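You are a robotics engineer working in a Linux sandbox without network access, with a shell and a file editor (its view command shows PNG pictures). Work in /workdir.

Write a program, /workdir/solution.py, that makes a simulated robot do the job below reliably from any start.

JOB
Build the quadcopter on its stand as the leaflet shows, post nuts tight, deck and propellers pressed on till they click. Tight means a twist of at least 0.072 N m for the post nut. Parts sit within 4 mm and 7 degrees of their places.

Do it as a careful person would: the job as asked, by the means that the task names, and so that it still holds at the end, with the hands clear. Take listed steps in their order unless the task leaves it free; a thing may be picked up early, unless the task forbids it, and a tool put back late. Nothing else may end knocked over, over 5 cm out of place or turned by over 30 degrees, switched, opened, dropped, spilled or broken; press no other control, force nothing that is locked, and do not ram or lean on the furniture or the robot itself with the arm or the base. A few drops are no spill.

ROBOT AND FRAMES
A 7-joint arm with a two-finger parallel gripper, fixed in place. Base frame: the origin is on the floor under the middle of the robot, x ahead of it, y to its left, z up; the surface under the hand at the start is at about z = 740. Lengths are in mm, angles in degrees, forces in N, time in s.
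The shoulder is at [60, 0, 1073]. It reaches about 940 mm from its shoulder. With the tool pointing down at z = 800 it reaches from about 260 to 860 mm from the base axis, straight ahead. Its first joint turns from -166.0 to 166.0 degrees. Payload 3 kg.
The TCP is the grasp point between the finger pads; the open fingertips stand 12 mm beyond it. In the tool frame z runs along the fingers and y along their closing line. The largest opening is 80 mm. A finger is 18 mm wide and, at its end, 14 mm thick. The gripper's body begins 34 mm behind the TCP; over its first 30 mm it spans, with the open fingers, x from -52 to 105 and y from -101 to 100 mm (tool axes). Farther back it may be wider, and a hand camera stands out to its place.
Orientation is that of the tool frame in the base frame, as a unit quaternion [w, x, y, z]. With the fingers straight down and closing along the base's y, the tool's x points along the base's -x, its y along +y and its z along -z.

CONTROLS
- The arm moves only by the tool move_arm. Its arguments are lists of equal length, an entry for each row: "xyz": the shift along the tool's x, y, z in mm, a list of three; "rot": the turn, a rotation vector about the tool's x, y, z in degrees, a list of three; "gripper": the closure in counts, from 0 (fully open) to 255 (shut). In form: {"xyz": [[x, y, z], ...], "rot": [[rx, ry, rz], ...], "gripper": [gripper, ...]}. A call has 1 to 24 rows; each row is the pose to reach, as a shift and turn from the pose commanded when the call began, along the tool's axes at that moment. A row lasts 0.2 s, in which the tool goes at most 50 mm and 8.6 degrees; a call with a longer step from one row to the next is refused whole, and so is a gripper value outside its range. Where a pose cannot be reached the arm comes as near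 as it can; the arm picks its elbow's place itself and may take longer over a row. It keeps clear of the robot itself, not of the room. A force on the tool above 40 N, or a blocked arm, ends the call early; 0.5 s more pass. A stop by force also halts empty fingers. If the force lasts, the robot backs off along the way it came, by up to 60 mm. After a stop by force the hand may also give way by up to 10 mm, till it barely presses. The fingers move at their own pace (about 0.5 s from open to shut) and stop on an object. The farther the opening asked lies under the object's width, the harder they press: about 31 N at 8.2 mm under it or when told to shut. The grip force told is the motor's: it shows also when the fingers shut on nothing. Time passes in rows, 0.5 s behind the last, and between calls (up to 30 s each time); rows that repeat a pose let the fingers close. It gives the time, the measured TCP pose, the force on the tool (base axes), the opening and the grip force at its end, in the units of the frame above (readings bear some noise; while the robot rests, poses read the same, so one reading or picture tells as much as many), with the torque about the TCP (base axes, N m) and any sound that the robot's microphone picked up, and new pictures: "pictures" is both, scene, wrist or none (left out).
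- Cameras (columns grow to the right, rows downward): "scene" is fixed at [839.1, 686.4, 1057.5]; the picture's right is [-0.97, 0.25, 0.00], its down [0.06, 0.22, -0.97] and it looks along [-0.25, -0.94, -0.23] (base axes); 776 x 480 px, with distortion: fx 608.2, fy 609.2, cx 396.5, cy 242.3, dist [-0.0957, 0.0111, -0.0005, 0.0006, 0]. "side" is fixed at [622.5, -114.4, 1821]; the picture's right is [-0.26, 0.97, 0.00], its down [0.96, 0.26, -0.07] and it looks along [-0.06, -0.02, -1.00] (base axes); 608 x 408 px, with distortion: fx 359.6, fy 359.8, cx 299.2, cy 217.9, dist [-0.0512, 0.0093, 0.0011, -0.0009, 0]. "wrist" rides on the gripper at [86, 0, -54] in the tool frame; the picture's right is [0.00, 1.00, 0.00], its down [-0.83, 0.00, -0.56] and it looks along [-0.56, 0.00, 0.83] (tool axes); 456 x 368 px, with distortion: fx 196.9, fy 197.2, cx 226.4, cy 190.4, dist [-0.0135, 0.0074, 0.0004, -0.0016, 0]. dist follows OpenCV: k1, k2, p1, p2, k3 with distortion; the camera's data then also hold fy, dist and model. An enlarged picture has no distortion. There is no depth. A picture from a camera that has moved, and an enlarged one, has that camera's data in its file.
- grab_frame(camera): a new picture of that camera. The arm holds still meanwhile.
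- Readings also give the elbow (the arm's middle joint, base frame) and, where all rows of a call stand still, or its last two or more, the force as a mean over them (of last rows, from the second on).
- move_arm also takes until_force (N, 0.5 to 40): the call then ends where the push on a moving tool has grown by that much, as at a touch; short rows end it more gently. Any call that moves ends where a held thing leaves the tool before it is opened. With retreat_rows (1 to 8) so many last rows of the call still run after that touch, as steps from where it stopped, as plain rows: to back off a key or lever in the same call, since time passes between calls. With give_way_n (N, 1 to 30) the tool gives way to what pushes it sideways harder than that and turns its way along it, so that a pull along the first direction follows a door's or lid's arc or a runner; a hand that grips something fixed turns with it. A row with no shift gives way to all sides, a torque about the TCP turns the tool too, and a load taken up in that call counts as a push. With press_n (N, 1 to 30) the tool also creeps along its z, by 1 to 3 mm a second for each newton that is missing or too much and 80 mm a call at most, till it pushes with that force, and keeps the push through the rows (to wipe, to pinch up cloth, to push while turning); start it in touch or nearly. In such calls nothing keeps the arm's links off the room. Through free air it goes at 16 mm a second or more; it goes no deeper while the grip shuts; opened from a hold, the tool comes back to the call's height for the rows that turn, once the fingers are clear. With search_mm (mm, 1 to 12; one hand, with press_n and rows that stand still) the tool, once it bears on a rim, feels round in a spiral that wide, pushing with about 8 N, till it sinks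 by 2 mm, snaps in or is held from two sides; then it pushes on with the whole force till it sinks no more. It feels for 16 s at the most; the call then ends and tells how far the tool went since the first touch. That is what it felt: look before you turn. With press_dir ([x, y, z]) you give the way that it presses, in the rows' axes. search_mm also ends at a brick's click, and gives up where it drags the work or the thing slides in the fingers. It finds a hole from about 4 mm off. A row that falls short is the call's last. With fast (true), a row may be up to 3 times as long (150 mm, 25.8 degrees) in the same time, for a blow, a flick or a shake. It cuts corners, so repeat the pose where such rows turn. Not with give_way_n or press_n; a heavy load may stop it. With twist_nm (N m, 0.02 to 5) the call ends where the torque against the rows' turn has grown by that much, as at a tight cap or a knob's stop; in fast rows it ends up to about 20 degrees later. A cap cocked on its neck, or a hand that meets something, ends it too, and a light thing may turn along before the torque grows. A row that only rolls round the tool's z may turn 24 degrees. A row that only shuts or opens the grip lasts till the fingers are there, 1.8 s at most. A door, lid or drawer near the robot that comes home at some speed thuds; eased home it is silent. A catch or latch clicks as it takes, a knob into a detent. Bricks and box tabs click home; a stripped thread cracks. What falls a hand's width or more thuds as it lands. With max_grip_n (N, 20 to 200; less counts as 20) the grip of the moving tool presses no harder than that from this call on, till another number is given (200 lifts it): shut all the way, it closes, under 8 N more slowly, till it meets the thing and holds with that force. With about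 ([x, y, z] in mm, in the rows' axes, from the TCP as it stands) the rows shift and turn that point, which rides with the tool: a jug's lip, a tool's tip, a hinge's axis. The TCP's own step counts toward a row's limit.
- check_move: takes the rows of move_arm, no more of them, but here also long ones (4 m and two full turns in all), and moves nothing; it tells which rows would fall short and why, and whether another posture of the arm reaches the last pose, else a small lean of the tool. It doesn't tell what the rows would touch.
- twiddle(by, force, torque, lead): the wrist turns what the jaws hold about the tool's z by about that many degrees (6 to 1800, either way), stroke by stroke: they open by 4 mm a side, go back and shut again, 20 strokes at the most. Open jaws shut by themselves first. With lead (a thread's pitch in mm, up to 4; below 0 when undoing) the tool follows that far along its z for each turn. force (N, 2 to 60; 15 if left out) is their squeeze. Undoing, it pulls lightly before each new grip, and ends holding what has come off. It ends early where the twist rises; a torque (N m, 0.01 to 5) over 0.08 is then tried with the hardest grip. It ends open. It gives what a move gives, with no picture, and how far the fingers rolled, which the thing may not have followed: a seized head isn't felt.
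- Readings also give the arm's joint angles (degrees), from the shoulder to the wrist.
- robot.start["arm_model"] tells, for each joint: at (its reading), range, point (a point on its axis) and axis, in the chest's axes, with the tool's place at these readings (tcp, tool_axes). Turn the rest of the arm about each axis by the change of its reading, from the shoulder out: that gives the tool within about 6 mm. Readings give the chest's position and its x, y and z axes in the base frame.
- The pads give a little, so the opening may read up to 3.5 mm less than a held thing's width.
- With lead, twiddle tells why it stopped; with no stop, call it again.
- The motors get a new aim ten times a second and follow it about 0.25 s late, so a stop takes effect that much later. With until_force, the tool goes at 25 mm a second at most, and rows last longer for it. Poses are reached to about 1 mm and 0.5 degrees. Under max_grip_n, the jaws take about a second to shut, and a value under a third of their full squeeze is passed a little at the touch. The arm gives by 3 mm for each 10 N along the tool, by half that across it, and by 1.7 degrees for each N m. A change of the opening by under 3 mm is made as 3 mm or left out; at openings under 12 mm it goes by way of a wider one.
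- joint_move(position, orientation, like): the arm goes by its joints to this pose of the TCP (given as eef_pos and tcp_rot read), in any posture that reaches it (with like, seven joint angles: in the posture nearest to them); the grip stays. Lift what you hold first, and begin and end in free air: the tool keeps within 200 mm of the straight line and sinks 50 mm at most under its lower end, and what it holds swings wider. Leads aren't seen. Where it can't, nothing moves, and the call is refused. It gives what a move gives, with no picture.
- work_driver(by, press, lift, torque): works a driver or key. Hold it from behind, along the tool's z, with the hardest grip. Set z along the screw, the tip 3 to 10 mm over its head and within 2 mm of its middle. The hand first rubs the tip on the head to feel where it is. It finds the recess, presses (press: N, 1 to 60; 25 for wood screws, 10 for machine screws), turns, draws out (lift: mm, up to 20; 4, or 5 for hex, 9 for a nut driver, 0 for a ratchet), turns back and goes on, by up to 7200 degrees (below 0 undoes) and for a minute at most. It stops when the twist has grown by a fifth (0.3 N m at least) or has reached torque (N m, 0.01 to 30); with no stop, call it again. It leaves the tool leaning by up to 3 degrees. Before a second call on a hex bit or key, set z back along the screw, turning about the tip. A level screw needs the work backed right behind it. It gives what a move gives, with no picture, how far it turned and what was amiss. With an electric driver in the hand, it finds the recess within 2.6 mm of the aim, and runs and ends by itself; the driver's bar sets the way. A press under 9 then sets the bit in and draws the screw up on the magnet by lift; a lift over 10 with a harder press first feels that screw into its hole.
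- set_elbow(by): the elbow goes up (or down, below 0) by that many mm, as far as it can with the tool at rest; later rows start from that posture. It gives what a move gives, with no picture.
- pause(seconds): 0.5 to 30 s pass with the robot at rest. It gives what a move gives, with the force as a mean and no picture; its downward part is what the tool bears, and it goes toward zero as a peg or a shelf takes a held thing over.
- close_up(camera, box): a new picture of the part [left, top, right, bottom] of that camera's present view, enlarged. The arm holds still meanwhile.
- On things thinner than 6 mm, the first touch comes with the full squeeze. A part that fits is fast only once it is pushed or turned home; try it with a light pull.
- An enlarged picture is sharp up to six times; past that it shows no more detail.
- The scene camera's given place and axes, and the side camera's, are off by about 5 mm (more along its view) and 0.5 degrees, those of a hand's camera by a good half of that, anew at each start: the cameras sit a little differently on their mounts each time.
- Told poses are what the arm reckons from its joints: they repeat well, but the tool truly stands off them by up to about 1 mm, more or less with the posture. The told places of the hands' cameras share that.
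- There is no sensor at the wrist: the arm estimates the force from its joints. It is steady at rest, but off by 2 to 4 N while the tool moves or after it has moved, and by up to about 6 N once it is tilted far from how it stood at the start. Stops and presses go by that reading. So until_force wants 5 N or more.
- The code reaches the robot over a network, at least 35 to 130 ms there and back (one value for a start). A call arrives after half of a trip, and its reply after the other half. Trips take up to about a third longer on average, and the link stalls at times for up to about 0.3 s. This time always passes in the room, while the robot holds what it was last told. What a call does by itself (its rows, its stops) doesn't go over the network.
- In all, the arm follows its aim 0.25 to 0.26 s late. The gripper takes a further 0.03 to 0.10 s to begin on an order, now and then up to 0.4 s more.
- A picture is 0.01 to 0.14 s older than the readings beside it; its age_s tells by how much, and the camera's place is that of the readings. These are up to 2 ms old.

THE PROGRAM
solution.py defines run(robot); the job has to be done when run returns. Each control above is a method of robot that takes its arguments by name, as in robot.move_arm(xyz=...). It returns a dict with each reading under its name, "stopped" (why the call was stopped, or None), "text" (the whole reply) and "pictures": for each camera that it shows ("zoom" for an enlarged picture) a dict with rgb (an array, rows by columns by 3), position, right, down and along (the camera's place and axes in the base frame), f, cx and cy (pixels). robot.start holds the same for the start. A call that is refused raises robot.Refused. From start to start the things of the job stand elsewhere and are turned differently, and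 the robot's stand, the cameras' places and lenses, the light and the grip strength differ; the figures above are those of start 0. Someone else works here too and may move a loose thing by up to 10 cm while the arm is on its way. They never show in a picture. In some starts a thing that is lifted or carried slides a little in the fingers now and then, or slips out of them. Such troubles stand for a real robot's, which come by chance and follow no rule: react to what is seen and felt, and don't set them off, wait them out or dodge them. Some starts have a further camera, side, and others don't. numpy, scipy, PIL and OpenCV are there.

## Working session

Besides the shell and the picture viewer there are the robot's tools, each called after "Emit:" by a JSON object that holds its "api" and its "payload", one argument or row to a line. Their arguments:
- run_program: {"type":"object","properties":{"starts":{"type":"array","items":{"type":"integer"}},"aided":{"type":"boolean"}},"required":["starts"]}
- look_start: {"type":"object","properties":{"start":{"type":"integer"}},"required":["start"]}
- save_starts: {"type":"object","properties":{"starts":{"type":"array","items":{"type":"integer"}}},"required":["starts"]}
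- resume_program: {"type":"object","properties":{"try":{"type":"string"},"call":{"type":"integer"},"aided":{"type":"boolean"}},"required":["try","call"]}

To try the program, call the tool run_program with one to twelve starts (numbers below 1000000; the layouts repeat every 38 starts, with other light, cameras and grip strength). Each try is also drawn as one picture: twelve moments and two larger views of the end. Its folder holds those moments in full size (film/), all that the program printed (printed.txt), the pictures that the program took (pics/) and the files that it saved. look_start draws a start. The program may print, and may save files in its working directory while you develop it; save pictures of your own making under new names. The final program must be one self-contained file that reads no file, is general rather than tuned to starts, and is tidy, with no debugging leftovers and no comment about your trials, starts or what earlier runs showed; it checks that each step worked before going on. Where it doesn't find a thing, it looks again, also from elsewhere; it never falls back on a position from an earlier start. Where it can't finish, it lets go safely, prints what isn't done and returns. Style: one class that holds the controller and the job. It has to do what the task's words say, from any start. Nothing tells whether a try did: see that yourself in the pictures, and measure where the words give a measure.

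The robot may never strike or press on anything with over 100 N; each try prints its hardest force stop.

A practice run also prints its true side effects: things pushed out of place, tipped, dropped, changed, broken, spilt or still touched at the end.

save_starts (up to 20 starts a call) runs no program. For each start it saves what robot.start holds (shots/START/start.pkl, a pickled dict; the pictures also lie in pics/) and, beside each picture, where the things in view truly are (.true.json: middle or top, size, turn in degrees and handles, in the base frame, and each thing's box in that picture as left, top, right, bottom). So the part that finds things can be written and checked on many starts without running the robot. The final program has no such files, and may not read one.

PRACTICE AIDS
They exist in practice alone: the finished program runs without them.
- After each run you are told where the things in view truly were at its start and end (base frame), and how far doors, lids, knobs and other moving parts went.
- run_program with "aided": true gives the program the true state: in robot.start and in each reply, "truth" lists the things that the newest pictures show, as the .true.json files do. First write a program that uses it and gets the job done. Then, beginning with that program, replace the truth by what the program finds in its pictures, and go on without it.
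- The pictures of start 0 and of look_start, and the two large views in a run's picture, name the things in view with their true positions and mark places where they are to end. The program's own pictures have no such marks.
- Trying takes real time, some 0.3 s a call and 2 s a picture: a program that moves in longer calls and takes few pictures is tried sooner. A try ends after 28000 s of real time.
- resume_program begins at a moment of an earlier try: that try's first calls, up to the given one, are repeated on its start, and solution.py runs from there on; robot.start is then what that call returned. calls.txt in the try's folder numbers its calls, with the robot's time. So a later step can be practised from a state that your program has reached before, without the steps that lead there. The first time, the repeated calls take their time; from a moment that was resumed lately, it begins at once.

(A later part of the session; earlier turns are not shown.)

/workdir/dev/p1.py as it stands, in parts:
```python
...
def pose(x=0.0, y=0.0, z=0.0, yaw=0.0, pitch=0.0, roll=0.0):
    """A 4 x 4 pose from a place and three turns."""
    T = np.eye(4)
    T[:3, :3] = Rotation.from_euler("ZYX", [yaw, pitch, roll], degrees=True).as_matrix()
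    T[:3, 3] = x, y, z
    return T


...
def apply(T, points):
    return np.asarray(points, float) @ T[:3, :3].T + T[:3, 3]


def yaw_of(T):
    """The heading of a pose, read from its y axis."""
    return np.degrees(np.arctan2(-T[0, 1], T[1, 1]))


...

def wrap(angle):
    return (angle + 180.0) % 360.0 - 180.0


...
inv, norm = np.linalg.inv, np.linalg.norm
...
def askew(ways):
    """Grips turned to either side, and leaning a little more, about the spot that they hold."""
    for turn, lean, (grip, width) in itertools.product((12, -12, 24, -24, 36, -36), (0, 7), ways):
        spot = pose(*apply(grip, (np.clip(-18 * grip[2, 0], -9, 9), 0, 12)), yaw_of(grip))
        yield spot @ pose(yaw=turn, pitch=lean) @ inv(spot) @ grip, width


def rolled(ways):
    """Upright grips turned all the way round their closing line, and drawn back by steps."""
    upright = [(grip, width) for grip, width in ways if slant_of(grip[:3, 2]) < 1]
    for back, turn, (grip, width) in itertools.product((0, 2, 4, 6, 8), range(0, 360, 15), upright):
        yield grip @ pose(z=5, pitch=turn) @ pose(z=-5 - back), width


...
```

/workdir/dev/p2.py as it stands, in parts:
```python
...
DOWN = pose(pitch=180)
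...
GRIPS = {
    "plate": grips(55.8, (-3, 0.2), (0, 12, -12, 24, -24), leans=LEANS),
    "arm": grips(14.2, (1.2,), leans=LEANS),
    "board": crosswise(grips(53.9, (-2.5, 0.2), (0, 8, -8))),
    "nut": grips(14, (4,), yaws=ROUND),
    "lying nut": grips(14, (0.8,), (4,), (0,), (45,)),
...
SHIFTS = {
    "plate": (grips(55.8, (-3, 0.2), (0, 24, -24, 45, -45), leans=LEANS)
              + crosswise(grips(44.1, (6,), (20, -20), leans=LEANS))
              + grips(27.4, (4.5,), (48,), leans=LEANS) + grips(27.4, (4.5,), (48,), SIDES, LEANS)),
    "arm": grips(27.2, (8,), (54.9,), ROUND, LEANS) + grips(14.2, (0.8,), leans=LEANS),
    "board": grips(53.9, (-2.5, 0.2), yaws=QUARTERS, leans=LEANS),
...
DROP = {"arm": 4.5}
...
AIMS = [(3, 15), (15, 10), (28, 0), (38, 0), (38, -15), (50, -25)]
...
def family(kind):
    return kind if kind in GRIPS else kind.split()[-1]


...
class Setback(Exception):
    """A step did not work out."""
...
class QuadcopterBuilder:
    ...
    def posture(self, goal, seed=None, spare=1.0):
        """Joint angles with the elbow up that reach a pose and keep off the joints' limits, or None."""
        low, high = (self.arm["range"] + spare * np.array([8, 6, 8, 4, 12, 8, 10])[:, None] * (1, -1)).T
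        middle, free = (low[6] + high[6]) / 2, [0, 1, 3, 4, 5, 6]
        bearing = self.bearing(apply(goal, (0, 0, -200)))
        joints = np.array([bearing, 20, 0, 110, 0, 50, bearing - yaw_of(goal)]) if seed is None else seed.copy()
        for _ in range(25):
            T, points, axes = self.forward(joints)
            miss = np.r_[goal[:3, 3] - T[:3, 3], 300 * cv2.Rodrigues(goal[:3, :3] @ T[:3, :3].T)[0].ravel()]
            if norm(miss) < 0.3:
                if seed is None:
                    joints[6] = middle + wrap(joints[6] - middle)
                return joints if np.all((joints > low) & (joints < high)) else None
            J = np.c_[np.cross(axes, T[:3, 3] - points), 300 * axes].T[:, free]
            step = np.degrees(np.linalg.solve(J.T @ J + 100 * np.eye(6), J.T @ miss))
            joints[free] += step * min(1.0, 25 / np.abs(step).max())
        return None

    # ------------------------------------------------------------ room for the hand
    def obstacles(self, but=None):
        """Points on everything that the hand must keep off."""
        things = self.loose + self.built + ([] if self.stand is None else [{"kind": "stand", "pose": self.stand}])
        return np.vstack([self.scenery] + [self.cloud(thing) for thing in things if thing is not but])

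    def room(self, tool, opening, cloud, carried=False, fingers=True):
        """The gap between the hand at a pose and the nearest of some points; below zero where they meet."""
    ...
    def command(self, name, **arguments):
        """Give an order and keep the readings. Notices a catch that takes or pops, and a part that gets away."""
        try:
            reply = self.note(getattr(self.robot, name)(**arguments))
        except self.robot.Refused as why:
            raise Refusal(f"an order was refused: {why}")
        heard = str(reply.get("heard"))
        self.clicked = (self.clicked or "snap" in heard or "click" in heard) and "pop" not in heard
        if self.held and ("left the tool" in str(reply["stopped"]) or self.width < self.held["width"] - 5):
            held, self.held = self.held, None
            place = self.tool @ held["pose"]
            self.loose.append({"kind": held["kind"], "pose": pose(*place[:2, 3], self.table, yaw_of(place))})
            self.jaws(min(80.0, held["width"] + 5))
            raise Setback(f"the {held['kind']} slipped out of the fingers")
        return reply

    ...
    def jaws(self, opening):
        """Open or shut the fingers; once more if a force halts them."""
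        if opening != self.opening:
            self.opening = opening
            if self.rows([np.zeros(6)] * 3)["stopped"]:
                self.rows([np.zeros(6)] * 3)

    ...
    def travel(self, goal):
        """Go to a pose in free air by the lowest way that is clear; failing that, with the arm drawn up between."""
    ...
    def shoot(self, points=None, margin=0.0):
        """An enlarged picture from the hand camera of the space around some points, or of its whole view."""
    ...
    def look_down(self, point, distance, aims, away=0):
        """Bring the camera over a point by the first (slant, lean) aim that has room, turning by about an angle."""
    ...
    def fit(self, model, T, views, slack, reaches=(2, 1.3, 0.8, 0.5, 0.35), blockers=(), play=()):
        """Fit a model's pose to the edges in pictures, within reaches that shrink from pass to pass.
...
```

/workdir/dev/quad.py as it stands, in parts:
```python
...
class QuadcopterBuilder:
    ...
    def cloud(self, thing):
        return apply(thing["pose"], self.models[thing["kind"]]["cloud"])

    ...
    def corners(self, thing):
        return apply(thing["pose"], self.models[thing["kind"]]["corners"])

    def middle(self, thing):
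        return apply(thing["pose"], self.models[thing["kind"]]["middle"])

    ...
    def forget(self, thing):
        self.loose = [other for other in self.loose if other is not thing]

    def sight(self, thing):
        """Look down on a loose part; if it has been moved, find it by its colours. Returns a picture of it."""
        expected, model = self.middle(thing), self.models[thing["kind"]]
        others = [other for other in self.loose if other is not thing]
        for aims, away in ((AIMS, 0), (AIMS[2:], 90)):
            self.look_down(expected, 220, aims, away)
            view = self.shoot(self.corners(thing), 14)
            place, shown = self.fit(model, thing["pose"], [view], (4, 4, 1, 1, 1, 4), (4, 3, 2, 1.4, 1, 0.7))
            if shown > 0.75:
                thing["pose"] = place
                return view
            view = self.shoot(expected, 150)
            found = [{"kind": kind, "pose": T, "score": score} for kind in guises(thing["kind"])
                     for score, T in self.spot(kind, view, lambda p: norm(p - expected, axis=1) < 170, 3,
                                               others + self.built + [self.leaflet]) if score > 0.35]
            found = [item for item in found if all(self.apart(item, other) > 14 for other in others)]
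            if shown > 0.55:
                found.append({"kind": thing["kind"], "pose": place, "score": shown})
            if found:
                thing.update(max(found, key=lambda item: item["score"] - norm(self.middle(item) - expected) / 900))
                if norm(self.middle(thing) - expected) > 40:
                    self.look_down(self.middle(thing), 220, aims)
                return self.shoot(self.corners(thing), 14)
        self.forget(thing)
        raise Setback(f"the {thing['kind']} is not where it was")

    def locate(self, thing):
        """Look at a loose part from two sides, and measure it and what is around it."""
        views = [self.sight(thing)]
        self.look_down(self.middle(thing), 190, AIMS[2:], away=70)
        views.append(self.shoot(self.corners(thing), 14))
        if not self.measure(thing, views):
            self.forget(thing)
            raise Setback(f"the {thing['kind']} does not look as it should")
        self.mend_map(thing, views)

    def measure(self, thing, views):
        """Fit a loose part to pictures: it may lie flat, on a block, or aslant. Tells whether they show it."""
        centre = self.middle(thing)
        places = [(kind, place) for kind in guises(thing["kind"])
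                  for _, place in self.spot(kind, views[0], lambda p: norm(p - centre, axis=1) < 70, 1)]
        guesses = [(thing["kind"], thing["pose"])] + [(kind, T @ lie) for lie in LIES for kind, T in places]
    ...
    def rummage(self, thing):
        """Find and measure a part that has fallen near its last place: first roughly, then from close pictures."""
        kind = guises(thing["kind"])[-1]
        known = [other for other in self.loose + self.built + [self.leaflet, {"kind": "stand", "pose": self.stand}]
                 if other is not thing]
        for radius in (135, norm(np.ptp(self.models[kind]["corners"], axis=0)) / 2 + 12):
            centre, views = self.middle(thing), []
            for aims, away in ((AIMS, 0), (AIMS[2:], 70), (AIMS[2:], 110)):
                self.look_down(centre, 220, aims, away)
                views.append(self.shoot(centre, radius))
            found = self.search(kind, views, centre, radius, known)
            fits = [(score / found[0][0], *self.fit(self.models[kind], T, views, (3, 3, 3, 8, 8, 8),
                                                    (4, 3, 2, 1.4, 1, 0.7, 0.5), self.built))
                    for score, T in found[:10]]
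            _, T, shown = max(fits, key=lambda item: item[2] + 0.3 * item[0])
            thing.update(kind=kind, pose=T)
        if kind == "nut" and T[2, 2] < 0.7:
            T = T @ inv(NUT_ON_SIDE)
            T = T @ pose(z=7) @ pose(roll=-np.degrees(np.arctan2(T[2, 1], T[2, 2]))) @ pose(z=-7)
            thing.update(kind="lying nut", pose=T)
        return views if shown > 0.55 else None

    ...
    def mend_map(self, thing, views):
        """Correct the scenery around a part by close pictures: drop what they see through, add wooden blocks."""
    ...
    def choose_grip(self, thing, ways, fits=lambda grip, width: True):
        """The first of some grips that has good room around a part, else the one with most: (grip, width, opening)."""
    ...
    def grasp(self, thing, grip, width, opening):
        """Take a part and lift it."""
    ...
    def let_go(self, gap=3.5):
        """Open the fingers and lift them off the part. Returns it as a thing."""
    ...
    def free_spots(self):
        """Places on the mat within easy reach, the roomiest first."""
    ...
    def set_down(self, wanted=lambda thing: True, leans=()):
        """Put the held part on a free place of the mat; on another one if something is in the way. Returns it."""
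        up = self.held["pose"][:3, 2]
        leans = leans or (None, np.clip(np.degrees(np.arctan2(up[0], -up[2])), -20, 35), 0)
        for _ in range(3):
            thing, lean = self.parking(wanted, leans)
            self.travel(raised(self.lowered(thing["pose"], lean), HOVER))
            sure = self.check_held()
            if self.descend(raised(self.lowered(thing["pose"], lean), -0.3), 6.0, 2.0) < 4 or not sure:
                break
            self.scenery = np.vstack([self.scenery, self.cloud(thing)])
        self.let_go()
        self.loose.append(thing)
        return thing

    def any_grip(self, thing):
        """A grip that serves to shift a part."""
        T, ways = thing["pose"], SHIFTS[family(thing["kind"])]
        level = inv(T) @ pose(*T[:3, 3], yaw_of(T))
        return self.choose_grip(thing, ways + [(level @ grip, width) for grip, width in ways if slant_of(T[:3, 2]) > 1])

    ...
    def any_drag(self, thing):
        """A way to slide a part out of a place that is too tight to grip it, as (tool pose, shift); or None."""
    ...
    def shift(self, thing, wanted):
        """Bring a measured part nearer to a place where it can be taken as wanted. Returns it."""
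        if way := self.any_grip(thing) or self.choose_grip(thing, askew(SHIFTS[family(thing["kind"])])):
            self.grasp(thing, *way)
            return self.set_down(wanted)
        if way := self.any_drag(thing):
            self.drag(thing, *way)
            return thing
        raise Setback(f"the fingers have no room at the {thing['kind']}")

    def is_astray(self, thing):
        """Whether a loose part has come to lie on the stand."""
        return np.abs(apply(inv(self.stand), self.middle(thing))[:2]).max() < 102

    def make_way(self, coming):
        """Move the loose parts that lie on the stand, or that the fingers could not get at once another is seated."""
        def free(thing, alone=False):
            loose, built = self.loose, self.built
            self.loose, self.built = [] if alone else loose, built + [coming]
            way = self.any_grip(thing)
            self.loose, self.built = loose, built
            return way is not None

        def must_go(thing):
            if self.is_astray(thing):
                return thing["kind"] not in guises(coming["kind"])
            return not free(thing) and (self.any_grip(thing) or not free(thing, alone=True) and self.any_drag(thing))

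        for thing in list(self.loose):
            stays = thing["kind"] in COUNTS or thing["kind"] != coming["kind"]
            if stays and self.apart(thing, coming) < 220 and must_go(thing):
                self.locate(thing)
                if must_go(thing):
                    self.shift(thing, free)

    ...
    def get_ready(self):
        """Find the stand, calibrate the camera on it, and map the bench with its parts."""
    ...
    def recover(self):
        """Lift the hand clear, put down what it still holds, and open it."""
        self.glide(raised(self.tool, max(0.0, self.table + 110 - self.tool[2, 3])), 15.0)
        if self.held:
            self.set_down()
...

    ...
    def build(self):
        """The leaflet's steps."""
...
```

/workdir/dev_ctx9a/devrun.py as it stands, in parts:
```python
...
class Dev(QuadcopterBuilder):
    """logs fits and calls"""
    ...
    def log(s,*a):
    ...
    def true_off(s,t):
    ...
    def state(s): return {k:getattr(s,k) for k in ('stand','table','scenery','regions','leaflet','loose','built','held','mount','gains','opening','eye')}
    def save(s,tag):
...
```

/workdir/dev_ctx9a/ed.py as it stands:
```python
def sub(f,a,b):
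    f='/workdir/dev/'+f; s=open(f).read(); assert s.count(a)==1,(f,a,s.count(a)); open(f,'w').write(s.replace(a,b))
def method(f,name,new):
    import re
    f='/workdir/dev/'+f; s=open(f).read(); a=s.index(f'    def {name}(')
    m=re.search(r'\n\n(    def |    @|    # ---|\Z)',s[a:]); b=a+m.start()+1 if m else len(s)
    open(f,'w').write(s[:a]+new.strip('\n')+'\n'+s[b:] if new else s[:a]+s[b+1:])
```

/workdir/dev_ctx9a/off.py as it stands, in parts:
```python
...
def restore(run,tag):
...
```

```bash
cd /workdir; cat > /tmp/e6.py <<'E'
from ed import *
sub('p4.py','''        """Look down on a loose part; if it has been moved, find it by its colours. Returns a picture of it."""''',
'''        """Look down on a loose part; if it has been moved, find it by its colours. Returns a picture of it, or None."""''')
sub('p4.py','''        self.forget(thing)
        raise Setback(f"the {thing['kind']} is not where it was")
''','''        return None
''')
method('p4.py','locate','''
    def locate(self, thing):
        """Look at a loose part from two sides or more, and measure it and what is around it."""
        views = None
        if not thing.pop("fallen", False) and thing["pose"][2, 2] > 0.9 and not self.is_astray(thing):
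            if view := self.sight(thing):
                self.look_down(self.middle(thing), 190, AIMS[2:], away=70)
                views = [view, self.shoot(self.corners(thing), 14)]
        if not (views and self.measure(thing, views)):
            views = self.rummage(thing)
        if not views:
            self.forget(thing)
            raise Setback(f"the {thing['kind']} is not where it was")
        self.mend_map(thing, views)
''')
sub('p2.py','''            self.loose.append({"kind": held["kind"], "pose": pose(*place[:2, 3], self.table, yaw_of(place))})
''','''            place = pose(*place[:2, 3], self.table, yaw_of(place))
            self.loose.append({"kind": held["kind"], "pose": place, "fallen": True})
''')
sub('p4.py','''        self.let_go()
        self.loose.append(thing)
''','''        thing["fallen"] = self.let_go()["pose"][2, 2] < 0.9
        self.loose.append(thing)
''')
sub('p4.py','''        """A grip that serves to shift a part."""
        T, ways = thing["pose"], SHIFTS[family(thing["kind"])]
''','''        """A grip that serves to shift a part; for one that has tipped over, the one that rights it best."""
        def uprightness(way):
            x, _, z = way[0][2, :3]
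            lean = np.radians(levelling(way[0][2, :3]))
            return x * np.sin(lean) - z * np.cos(lean)

        T, ways = thing["pose"], SHIFTS[family(thing["kind"])]
        if T[2, 2] < 0.7:
            ways = [(grip, width) for grip, width in rolled(ways) if (T @ grip)[2, 2] < -0.64]
            return self.choose_grip(thing, sorted(ways, key=uprightness, reverse=True))
''')
sub('p4.py','''        up = self.held["pose"][:3, 2]
        leans = leans or (None, np.clip(np.degrees(np.arctan2(up[0], -up[2])), -20, 35), 0)
''','''        leans = leans or (None, levelling(self.held["pose"][:3, 2]), 0)
''')
sub('p1.py','''def wrap(angle):''','''def levelling(up):
    """The lean of the tool, as far as the table allows it, that brings a direction in its axes nearest to upright."""
    return np.clip(np.degrees(np.arctan2(up[0], -up[2])), -24, 35)


def wrap(angle):''')
sub('p4.py','''        if way := self.any_grip(thing) or self.choose_grip(thing, askew(SHIFTS[family(thing["kind"])])):
''','''        way = self.any_grip(thing)
        # A lying nut spins out of a grip that is askew, so it is rather slid.
        if not way and not (thing["kind"] == "lying nut" and self.any_drag(thing)):
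            way = self.choose_grip(thing, askew(SHIFTS[family(thing["kind"])]))
        if way:
''')
sub('p4.py','''        for thing in list(self.loose):
            stays =''','''        for thing in list(self.loose):
            if thing.get("fallen"):
                self.locate(thing)
            stays =''')
sub('p4.py','''            fits = [(score / found[0][0], *self.fit(self.models[kind], T, views, (3, 3, 3, 8, 8, 8),
                                                    (4, 3, 2, 1.4, 1, 0.7, 0.5), self.built))
                    for score, T in found[:10]]
''','''            fits = [(score / found[0][0], *self.fit(self.models[kind], T, views, (3, 3, 3, 8, 8, 8),
                                                    (4, 3, 2, 1.4, 1, 0.7, 0.5), self.built))
                    for score, T in found[:10]]
            self.rummaged = dict(kind=kind, views=views, centre=centre, radius=radius, known=known, fits=fits)
''')
E
dev/py /tmp/e6.py; dev/mk.sh; awk 'length>120' dev/quad.py
cat > dev/droptest.py <<'E'
"""drops parts on purpose and tries to get them back"""
from devrun import *
import os
def slim(v): return {**{k:x for k,x in v.items() if k not in('masks','tone','smooth')},'smooth':v['smooth'].astype(np.float16)}
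_search=Dev.search
def search(s,kind,views,centre,radius,known):
    t=time.process_time(); r=_search(s,kind,views,centre,radius,known)
    with open('search.pkl','ab') as f: pickle.dump(dict(n=s.n,kind=kind,views=[slim(v) for v in views],centre=centre,radius=radius,known=known,state=s.state(),truth=s.truth),f)
    s.log('  search',kind,round(radius),'top',[round(float(x[0]),3) for x in r[:4]],f'{time.process_time()-t:.0f}s'); return r
Dev.search=search
_rum=Dev.rummage
def rummage(s,t):
    r=_rum(s,t); s.log('  rummaged',t['kind'],'up',t['pose'][2,:3],'mid',apply(inv(s.stand),s.middle(t)),r is not None,s.true_off(t)); return r
Dev.rummage=rummage
class Enough(Exception): pass
def drop(b,t,rng,mode):
    b.locate(t); way=b.choose_grip(t,GRIPS[family(t['kind'])] if t['kind']!='lying nut' else []) or b.any_grip(t)
    if not way: return None
    b.grasp(t,*way)
    if mode=='build':
        xy=rng.uniform(-1,1,2)*(75,60); top=max([b.cloud(x)[:,2].max() for x in b.built]+[b.table+28])
        for _ in range(50):
            place=pose(*apply(b.stand,(*xy,0))[:2],top+rng.uniform(28,45),rng.uniform(0,360)); tool=place@inv(b.held['pose'])
            if b.posture(tool) is not None: break
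    else:
        spot=b.free_spots()[0]
        for _ in range(50):
            tool=pose(spot[0],spot[1],b.table+rng.uniform(85,110),rng.uniform(0,360),rng.choice([-45,55,75]),rng.choice([-50,0,50]))@DOWN
            if b.posture(tool) is not None and b.room(tool,40,b.obstacles(),True)>25: break
    b.travel(tool); b.command('pause',seconds=0.5)
    held,b.held=b.held,None; p=b.tool@held['pose']; b.jaws(min(80,held['width']+20))
    t={'kind':held['kind'],'pose':pose(*p[:2,3],b.table,yaw_of(p)),'fallen':True}; b.loose.append(t); b.recover(); return t
def test(robot,stages=(0,1,2,3,5,6),count=8,kinds=None):
    n=int(os.getcwd().split('start')[-1]); rng=np.random.default_rng(n); b=Dev(robot); stage=stages[n%len(stages)]
    inst=Dev.install
    def install(s,*a):
        if len(s.built)>=stage: raise Enough
        return inst(s,*a)
    Dev.install=install
    try: b.get_ready(); b.build()
    except Enough: pass
    order=[b.loose[k] for k in rng.permutation(len(b.loose))]; out=[]; seen=set()
    order.sort(key=lambda t:not('arm' in t['kind'] or t['kind']=='plate'))
    for t in order:
        if t['kind'] in seen or len(out)>=count or kinds and family(t['kind']) not in kinds or not any(t is x for x in b.loose): continue
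        seen.add(t['kind']); mode='build' if rng.random()<0.65 else 'mat'; b.log('== DROP',t['kind'],mode); res=''
        try:
            t=drop(b,t,rng,mode)
            if t is None: continue
            for k in range(5):
                b.locate(t); res+=f"{np.degrees(np.arccos(np.clip(t['pose'][2,2],-1,1))):.0f}{'*' if b.is_astray(t) else ''}>"
                if t['pose'][2,2]>0.9 and not b.is_astray(t): res+='ok'; break
                t=b.shift(t,lambda t:True)
        except Setback as e:
            res+='X '+str(e)[4:30]; b.log('FAILED',e); b.save(f'back{b.n}')
            try: b.recover()
            except Setback: pass
        except Exception: b.log(traceback.format_exc()); res+='CRASH'
        out.append(f"{t['kind'][:7] if t else ''}/{mode[0]} {res}"); b.log('RESULT',out[-1])
    print(stage,'; '.join(out))
E
printf 'import sys; sys.path.insert(0,"/workdir/dev")\nfrom droptest import *\ndef run(robot): test(robot)\n' > solution.py
cat > /tmp/t22.py <<'E'
from replay import *
import time
b=restore('026_start84','back204'); b.width=17.8
import json,glob
print([f.split('/')[-1] for f in sorted(glob.glob('/workdir/runs/026_start84/pics/2[01]?_zoom.png'))])
E
dev/py /tmp/t22.py; grep -n "def nth" -A12 dev/off.py
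```

```text
['205_zoom.png', '208_zoom.png', '211_zoom.png', '212_zoom.png', '213_zoom.png', '216_zoom.png']
106:def nth(b,run,i,width=80):
107-    ns=sorted(int(f.split('/')[-1].split('_')[0]) for f in glob.glob(f'/workdir/runs/{run}/pics/*_zoom.png'))
108-    return pic(b,run,ns[i],width)
109-def fresh(run):
110-    """a builder with the start's own camera, from the try's first wrist picture"""
111-    b=QuadcopterBuilder(Fake(0)); return b
```

```bash
cd /workdir; ls; ls dev; wc -l dev/p*.py dev/quad.py; cat solution.py
```

```text
dev
dev_ctx4
dev_ctx5
dev_ctx6
dev_ctx7
dev_ctx8
dev_ctx9a
pics
runs
shots
solution.py
solution_021.py.bak
start0
__pycache__
ba.py
c7.pkl
c7b.pkl
c7c.pkl
devrun.py
dims.py
droptest.py
ed.py
fitdev.py
geo.py
last.py
lg.sh
lib.py
mk.sh
off.py
ov.py
p1.py
p2.py
p3.py
p4.py
p5.py
par.sh
plan.py
py
quad.py
replay.py
shapes.py
sheet.py
stub.py
why.py
x7.npy
   369 dev/p1.py
   615 dev/p2.py
   115 dev/p3.py
   617 dev/p4.py
   159 dev/p5.py
    43 dev/plan.py
  1875 dev/quad.py
  3793 total
import sys; sys.path.insert(0,"/workdir/dev")
from droptest import *
def run(robot): test(robot)
```

```bash
cd /workdir; cat dev/p1.py
```

```text
"""Builds the quadcopter on its stand, step by step as the leaflet shows.

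The hand camera finds the parts by colour and measures them by fitting the edges of
simple solid models to enlarged pictures. Lengths are in mm, angles in degrees.
"""
import contextlib
import itertools

import cv2
import numpy as np
from scipy.ndimage import binary_opening
from scipy.spatial import ConvexHull, cKDTree
from scipy.spatial.transform import Rotation


# ---------------------------------------------------------------- poses

def pose(x=0.0, y=0.0, z=0.0, yaw=0.0, pitch=0.0, roll=0.0):
    """A 4 x 4 pose from a place and three turns."""
    T = np.eye(4)
    T[:3, :3] = Rotation.from_euler("ZYX", [yaw, pitch, roll], degrees=True).as_matrix()
    T[:3, 3] = x, y, z
    return T


def nudge(step):
    """A pose from a shift and a rotation vector."""
    T = np.eye(4)
    T[:3, :3] = cv2.Rodrigues(np.radians(np.asarray(step[3:6], float)))[0]
    T[:3, 3] = step[:3]
    return T


def step_of(T):
    """The shift and rotation vector of a pose."""
    return np.r_[T[:3, 3], Rotation.from_matrix(T[:3, :3]).as_rotvec(degrees=True)]


def raised(T, height):
    return pose(z=height) @ T


def apply(T, points):
    return np.asarray(points, float) @ T[:3, :3].T + T[:3, 3]


def yaw_of(T):
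    """The heading of a pose, read from its y axis."""
    return np.degrees(np.arctan2(-T[0, 1], T[1, 1]))


def slant_of(direction):
    """The angle between a direction and the vertical."""
    return np.degrees(np.arctan2(np.hypot(direction[0], direction[1]), abs(direction[2])))


def levelling(up):
    """The lean of the tool, as far as the table allows it, that brings a direction in its axes nearest to upright."""
    return np.clip(np.degrees(np.arctan2(up[0], -up[2])), -24, 35)


def wrap(angle):
    return (angle + 180.0) % 360.0 - 180.0


def project(view, points):
    """Pixels of points that are given in the camera's axes."""
    return points[..., :2] / np.maximum(points[..., 2:], 1.0) * view["f"] + view["centre"]


inv, norm = np.linalg.inv, np.linalg.norm


# ---------------------------------------------------------------- shapes: lists of (corners, colour) of convex solids

def prism(outline, z0, z1, colour):
    return [(np.array([(x, y, z) for x, y in outline for z in (z0, z1)], float), colour)]


def box(x0, x1, y0, y1, z0, z1, colour):
    return prism([(x0, y0), (x1, y0), (x1, y1), (x0, y1)], z0, z1, colour)


def slab(half_x, half_y, z0, z1, colour, x=0.0, y=0.0):
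    return box(x - half_x, x + half_x, y - half_y, y + half_y, z0, z1, colour)


def lathe(profile, colour, x=0.0, y=0.0):
    """A round solid from (radius, z) pairs."""
    turn = np.radians(np.arange(0, 360, 18))
    return [(np.array([(x + r * np.cos(a), y + r * np.sin(a), z) for r, z in profile for a in turn]), colour)]


def disc(radius, z, colour, x=0.0, y=0.0):
    """A flat round mark, such as the mouth of a hole."""
    return lathe([(radius, z), (radius, z + 0.04)], colour, x, y)


def bar(section, half_length, colour):
    """A bar along y from its (x, z) section."""
    return [(np.array([(x, y, z) for x, z in section for y in (-half_length, half_length)], float), colour)]


def guide(gap, thickness, half_length, z0, z1, colour):
    """An upright wall at x = gap whose top flares outward."""
    far, knee = gap + thickness, z1 - 3.2
    return (bar([(gap, z0), (far, z0), (far, knee), (gap, knee)], half_length, colour)
            + bar([(gap, knee), (far, knee), (gap + 1.9 + min(thickness, 3), z1), (gap + 1.9, z1)],
                  half_length, colour))


def rounded(half_x, half_y, z0, z1, radius, colour, all_round=True):
    """A box with round upright edges, or with all edges round."""
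    turn = np.radians(np.arange(0, 91, 22.5))
    points = []
    for lean in turn if all_round else [0.0]:
        r, drop = radius * np.cos(lean), radius * (1 - np.sin(lean)) * all_round
        points += [(sx * (half_x - radius + r * np.cos(a)), sy * (half_y - radius + r * np.sin(a)), z)
                   for a in turn for sx in (-1, 1) for sy in (-1, 1) for z in (z0 + drop, z1 - drop)]
    return [(np.unique(np.round(points, 6), axis=0), colour)]


def moved(T, solids):
    return [(apply(T, points), colour) for points, colour in solids]


def around(yaws, solids):
    return [solid for yaw in yaws for solid in moved(pose(yaw=yaw), solids)]


ENDS, SIDES, QUARTERS = (0, 180), (90, 270), (0, 90, 180, 270)


def stand_shape():
    shape = slab(101.7, 101.7, 0, 7, "wood") + slab(57.8, 16.8, 7, 19, "wood")
    cradle = {colour: slab(11.7, 11.7, 7, 22, colour, x=113.2)
              + moved(pose(x=84), around(SIDES, guide(7.8, 3, 4.9, 7, 28.5, colour))) for colour in ("red", "grey")}
    shape += around((45, 315), cradle["red"]) + around((135, 225), cradle["grey"])
    shape += around(ENDS, guide(62.4, 3, 7.9, 7, 26, "wood"))
    return shape + around(ENDS, moved(pose(x=52), around(SIDES, guide(28.6, 3, 4.9, 7, 26, "wood"))))


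def plate_shape():
    pocket = around(ENDS, guide(9.9, 1.9, 13.5, 3, 9, "teal")) + around(SIDES, guide(9.9, 1.9, 9.9, 3, 11.2, "teal"))
    return (rounded(61.85, 27.9, 0, 3, 5, "black", False) + moved(pose(x=48), pocket)
            + slab(8, 9.95, 3, 4.5, "green", x=-48.1) + slab(4, 4, 4.5, 5.1, "black", x=-48.1)
            + around(QUARTERS, lathe([(2.05, 3), (2.05, 18), (1.1, 19.2)], None, 20, 20)
                     + lathe([(1.45, 3), (1.45, 6.8), (0.85, 7.8)], None, 10, 10)))


def arm_shape(colour):
    return (box(-49.3, 54.8, -6.95, 6.95, 0, 4.1, "black") + disc(1.95, 4.1, None, -44.1) + disc(2.35, 4.1, None, -29.9)
            + slab(7, 7.1, 0, 6.1, colour) + lathe([(14, 0), (14, 4.1)], "black", 54.9)
            + lathe([(13.6, 6), (13.6, 20.3), (12.35, 21.8)], colour, 54.9)
            + lathe([(1.95, 21.8), (1.95, 29.3), (1, 30.8)], None, 54.9))


def power_shape():
    return (slab(26.95, 26.95, 0, 2.9, "blue") + slab(9, 9, 2.9, 4.7, None)
            + around(QUARTERS, disc(4.3, 2.9, None, 20, 20) + disc(2.4, 2.9, None, 20, 20)))


def autopilot_shape():
    return (slab(26.9, 26.9, 0, 3, "green") + slab(7, 7, 3, 4, "black", x=-6) + box(-26, -19, -12, 12, 3, 6.1, "white")
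            + prism([(25.2, 0), (12.8, 11.4), (12.8, -11.4)], 3, 3.04, "white")
            + box(3.8, 12.8, -4.2, 4.2, 3, 3.04, "white")
            + around(QUARTERS, lathe([(4.55, 3), (4.55, 6.75)], "black", 20, 20) + disc(2.4, 6.75, None, 20, 20)))


def deck_shape():
    end, side = (bar([(gap, 3.5), (gap + 3.15, 3.5), (gap + 3.15, top), (gap + 1.85, top), (gap, top - 3.5)],
                     half_length, "teal")
                 for gap, half_length, top in ((30.3, 16.9, 11.7), (13.5, 30.8, 15.9)))
    return (slab(33.8, 25.95, 0, 3.5, "teal") + around(QUARTERS, disc(2.6, 3.5, None, 20, 20))
            + around(ENDS, end) + around(SIDES, side))


def nut_shape():
    return (lathe([(6.5, 0), (7, 0.5), (7, 15.4), (6.5, 15.9)], "brass") + moved(pose(roll=180), disc(2, 0, None))
            + lathe([(1.8, 15.9), (1.8, 26.8), (0.8, 28.1)], "steel"))


def camera_shape():
    return (rounded(9.55, 9.55, 0, 21.9, 1.5, "white")
            + moved(pose(z=14.4, pitch=90), lathe([(6.4, 9.5), (6.4, 17.5), (5.4, 18.5)], "black")))


def battery_shape():
    return rounded(29.7, 13.1, 0, 25.9, 2.5, "brass") + slab(25.9, 9.9, 25.9, 25.94, "label")


def propeller_shape(colour, hand):
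    sections = [[(r, side * half, 6.1 + hand * side * half * twist + face) for side in (-1, 1) for face in (-0.4, 0.4)]
                for r, half, twist in [(6.5, 3.3, 0.45), (20, 6.1, 0.55), (35, 7.7, 0.42), (48, 6.9, 0.3),
                                       (57, 5.2, 0.22), (63.3, 1.8, 0.16)]]
    blade = [(np.array(a + b), colour) for a, b in zip(sections, sections[1:])]
    return lathe([(7, 0), (7, 11.4), (5.7, 13.6)], colour) + around(ENDS, blade)


def finger_shape(opening):
    """Both fingers and the body behind them, in the tool's axes."""
    finger = (bar([(0, -6), (14, -6), (14, 12), (0, 12)], 9, None)
              + bar([(7, -6), (14, -6), (26, -24), (26, -34), (15, -34), (15, -20)], 10.5, None))
    return around(SIDES, moved(pose(x=opening / 2), finger)) + slab(23, 102, -60, -33, None)


def pads_model():
    """The crisp edges of the black pads on the wide open fingers, in the tool's axes."""
    edges = edges_of(around(ENDS, box(-8.74, 8.74, 40, 49.39, -4.63, 10.6, None)), 0.5)
    x, y = edges["points"][:, 0], np.abs(edges["points"][:, 1])
    crisp = (y > 42) & ((x > 8.7) | (y < 46.5))
    return {**{key: values[crisp] for key, values in edges.items()}, "hulls": []}


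def crossing(planes, points, rays, margin=0.0):
    """Where rays from points enter and leave a convex solid that is grown by a margin."""
    rate = rays @ planes[:, :3].T
    t = (margin - points @ planes[:, :3].T - planes[:, 3]) / np.where(np.abs(rate) < 1e-9, 1e-9, rate)
    return np.where(rate <= -1e-9, t, -1e9).max(1), np.where(rate > -1e-9, t, 1e9).min(1)


def planes_of(solids):
    return [np.unique(np.round(ConvexHull(points).equations, 5), axis=0) for points, _ in solids]


def hidden(hulls, points, eye, margin):
    """Which points an eye cannot see behind some solids."""
    covered = np.zeros(len(points), bool)
    for planes in hulls:
        enter, leave = crossing(planes, points, eye - points, margin)
        covered |= np.maximum(enter, 0) < np.minimum(leave, 1)
    return covered


def edges_of(solids, spacing):
    """Points along the edges of a shape, with the edges' directions and their two faces. Flush seams are left out."""
    hulls, kept = planes_of(solids), []
    for points, colour in solids:
        hull, rows = ConvexHull(points), []
        mark = np.ptp(points, axis=0).min() < 0.1
        for i, (corners, neighbours) in enumerate(zip(hull.simplices, hull.neighbors)):
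            for k, j in enumerate(neighbours):
                n1, n2 = hull.equations[i, :3], hull.equations[j, :3]
                a, b = points[np.delete(corners, k)]
                length = norm(b - a)
                if j < i or n1 @ n2 > 0.9999 or length < 0.2:
                    continue
                count = max(1, round(length / spacing))
                rows += [[*(a + t * (b - a)), *((b - a) / length), *n1, *n2, length / count / spacing / (1 + mark)]
                         for t in (np.arange(count) + 0.5) / count]
        rows = np.array(rows)
        for planes, (other, shade) in zip(hulls, solids):
            for a, b in ((6, 9), (9, 6)) if other is not points and shade == colour else ():
                beyond = rows[:, :3] + 0.25 * rows[:, a:a + 3]
                under, over = ((beyond + lift * rows[:, b:b + 3]) @ planes[:, :3].T + planes[:, 3]
                               for lift in (-0.2, 0.3))
                rows = rows[(under.max(1) > 0) | (over.max(1) < 0)]
        kept.append(rows)
    rows = np.vstack(kept)
    return {"points": rows[:, :3], "along": rows[:, 3:6], "n1": rows[:, 6:9], "n2": rows[:, 9:12],
            "weight": rows[:, 12]}


def skin_of(solids, cell):
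    """A shape from above, on a grid: its top points, their colours, and a ring of points just outside it."""
    corners = np.vstack([points for points, _ in solids])
    xs, ys = (np.arange(corners[:, k].min() - 4.5 * cell, corners[:, k].max() + 5 * cell, cell) for k in (0, 1))
    grid = np.array([(x, y, 0.0) for x in xs for y in ys])
    top, colours = np.full(len(grid), -1e9), np.full(len(grid), None)
    for planes, (_, colour) in zip(planes_of(solids), solids):
        enter, leave = crossing(planes, grid, np.array([[0.0, 0.0, 1.0]]))
        over = (enter < leave) & (leave > top - 0.01)
        top[over], colours[over] = leave[over], colour
    inside = top > -1e9
    away = cv2.distanceTransform((~inside).reshape(len(xs), -1).astype(np.uint8), cv2.DIST_L2, 3).ravel()
    grid[:, 2] = np.where(inside, top, np.median(top[inside]))
    return grid[inside], colours[inside], grid[(away > 1.8) & (away < 3.2)]


def specks_of(solids, count=160):
    """Points spread evenly over the coloured outside of a shape, with their normals and colours."""
    random, hulls, specks = np.random.default_rng(0), planes_of(solids), []
    for points, colour in solids:
        hull = ConvexHull(points)
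        faces = points[hull.simplices]
        areas = norm(np.cross(faces[:, 1] - faces[:, 0], faces[:, 2] - faces[:, 0]), axis=1)
        picks = random.choice(len(areas), int(hull.area / 2), p=areas / areas.sum())
        normals = hull.equations[picks, :3]
        places = np.sum(random.dirichlet((1, 1, 1), len(picks))[..., None] * faces[picks], axis=1) + 0.02 * normals
        outside = np.all([(places @ planes[:, :3].T + planes[:, 3]).max(1) > 0 for planes in hulls], axis=0)
        specks += [(*speck, colour) for speck in zip(places[outside], normals[outside]) if colour]
    return [np.array(column) for column in zip(*(specks[k] for k in random.permutation(len(specks))[:count]))]


def model_of(solids, spacing=1.5):
    """All that the vision and the tests for room need to know of a shape."""
    model = edges_of(solids, spacing)
    thick = [solid for solid in solids if np.ptp(solid[0], axis=0).min() > 0.1]
    cloud = np.vstack([skin_of(thick, 2 * spacing)[0], edges_of(thick, 1.5)["points"]])
    cloud = cloud[np.unique(np.floor(cloud / 2.25), axis=0, return_index=True)[1]]
    corners = np.vstack([points for points, _ in solids])
    return {**model, "solids": solids, "hulls": planes_of(thick), "cloud": cloud,
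            "corners": corners, "middle": (corners.min(0) + corners.max(0)) / 2}


def pattern_of(solids, cell):
    """Points at which a shape shows its colours from above, and points beside it that should not show them."""
    points, colours, ring = skin_of(solids, cell)
    names = sorted({c for c in colours if c}, key=lambda name: -np.sum(colours == name))
    groups = {name: points[colours == name] for name in names}
    weights = np.array([len(group) for group in groups.values()]) ** 0.5
    others = np.vstack([ring, points[colours != names[0]]])
    depth = norm(groups[names[0]][:, None, :2] - others[None, :, :2], axis=2).min(1)
    mixed = np.random.default_rng(0).permutation
    return {"groups": {name: mixed(group)[:70] for name, group in groups.items()}, "weights": weights / weights.sum(),
            "ring": mixed(ring)[:70], "anchor": groups[names[0]][depth.argmax()], "cell": cell,
            "middle": (points.min(0) + points.max(0)) / 2}


def span_of(image, least=300):
    """The convex outline of the large patches of a map, filled."""
    _, labels, stats, _ = cv2.connectedComponentsWithStats(image.astype(np.uint8))
    cells = np.argwhere(image & (stats[labels, cv2.CC_STAT_AREA] > least))[:, ::-1]
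    span = np.zeros(image.shape, np.uint8)
    if len(cells):
        cv2.fillConvexPoly(span, cv2.convexHull(cells.astype(np.int32)), 1)
    return span > 0


def rectangle_of(image):
    """The rectangle from the first to the last well filled row and column of a map."""
    lines = [counts > 0.45 * counts.max() for counts in (image.sum(1), image.sum(0))]
    return np.outer(*[np.maximum.accumulate(line) & np.maximum.accumulate(line[::-1])[::-1] for line in lines])


def grown(image, cells):
    """A map grown, or shrunk, by some cells."""
    change = cv2.dilate if cells > 0 else cv2.erode
    return change(image.astype(np.uint8), np.ones((2 * abs(cells) + 1,) * 2, np.uint8)) > 0


def grips(width, tips, xs=(0,), yaws=ENDS, leans=(0,)):
    """Ways to hold a part, as (tool pose in its axes, width). tips are heights of the fingers' lowest corner."""
    ways = []
    for lean, tip, x, yaw in itertools.product(leans, tips, xs, yaws):
        T = pose(yaw=yaw, pitch=lean) @ pose(pitch=180)
        T[:2, 3] = (x, 0) - apply(T, (np.clip(-0.3 * lean, -9, 9), 0, 12))[:2]
        T[2, 3] = tip - apply(T, (-9 * np.sign(lean), 0, 12))[2]
        ways.append((T, width))
    return ways


def askew(ways):
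    """Grips turned to either side, and leaning a little more, about the spot that they hold."""
    for turn, lean, (grip, width) in itertools.product((12, -12, 24, -24, 36, -36), (0, 7), ways):
        spot = pose(*apply(grip, (np.clip(-18 * grip[2, 0], -9, 9), 0, 12)), yaw_of(grip))
        yield spot @ pose(yaw=turn, pitch=lean) @ inv(spot) @ grip, width


def rolled(ways):
    """Upright grips turned all the way round their closing line, and drawn back by steps."""
    upright = [(grip, width) for grip, width in ways if slant_of(grip[:3, 2]) < 1]
    for back, turn, (grip, width) in itertools.product((0, 2, 4, 6, 8), range(0, 360, 15), upright):
        yield grip @ pose(z=5, pitch=turn) @ pose(z=-5 - back), width


def crosswise(ways):
    """Grips on a square, and the same ones on its other two sides."""
    return [(pose(yaw=turn) @ grip, width) for grip, width in ways for turn in (0, 90)]
```

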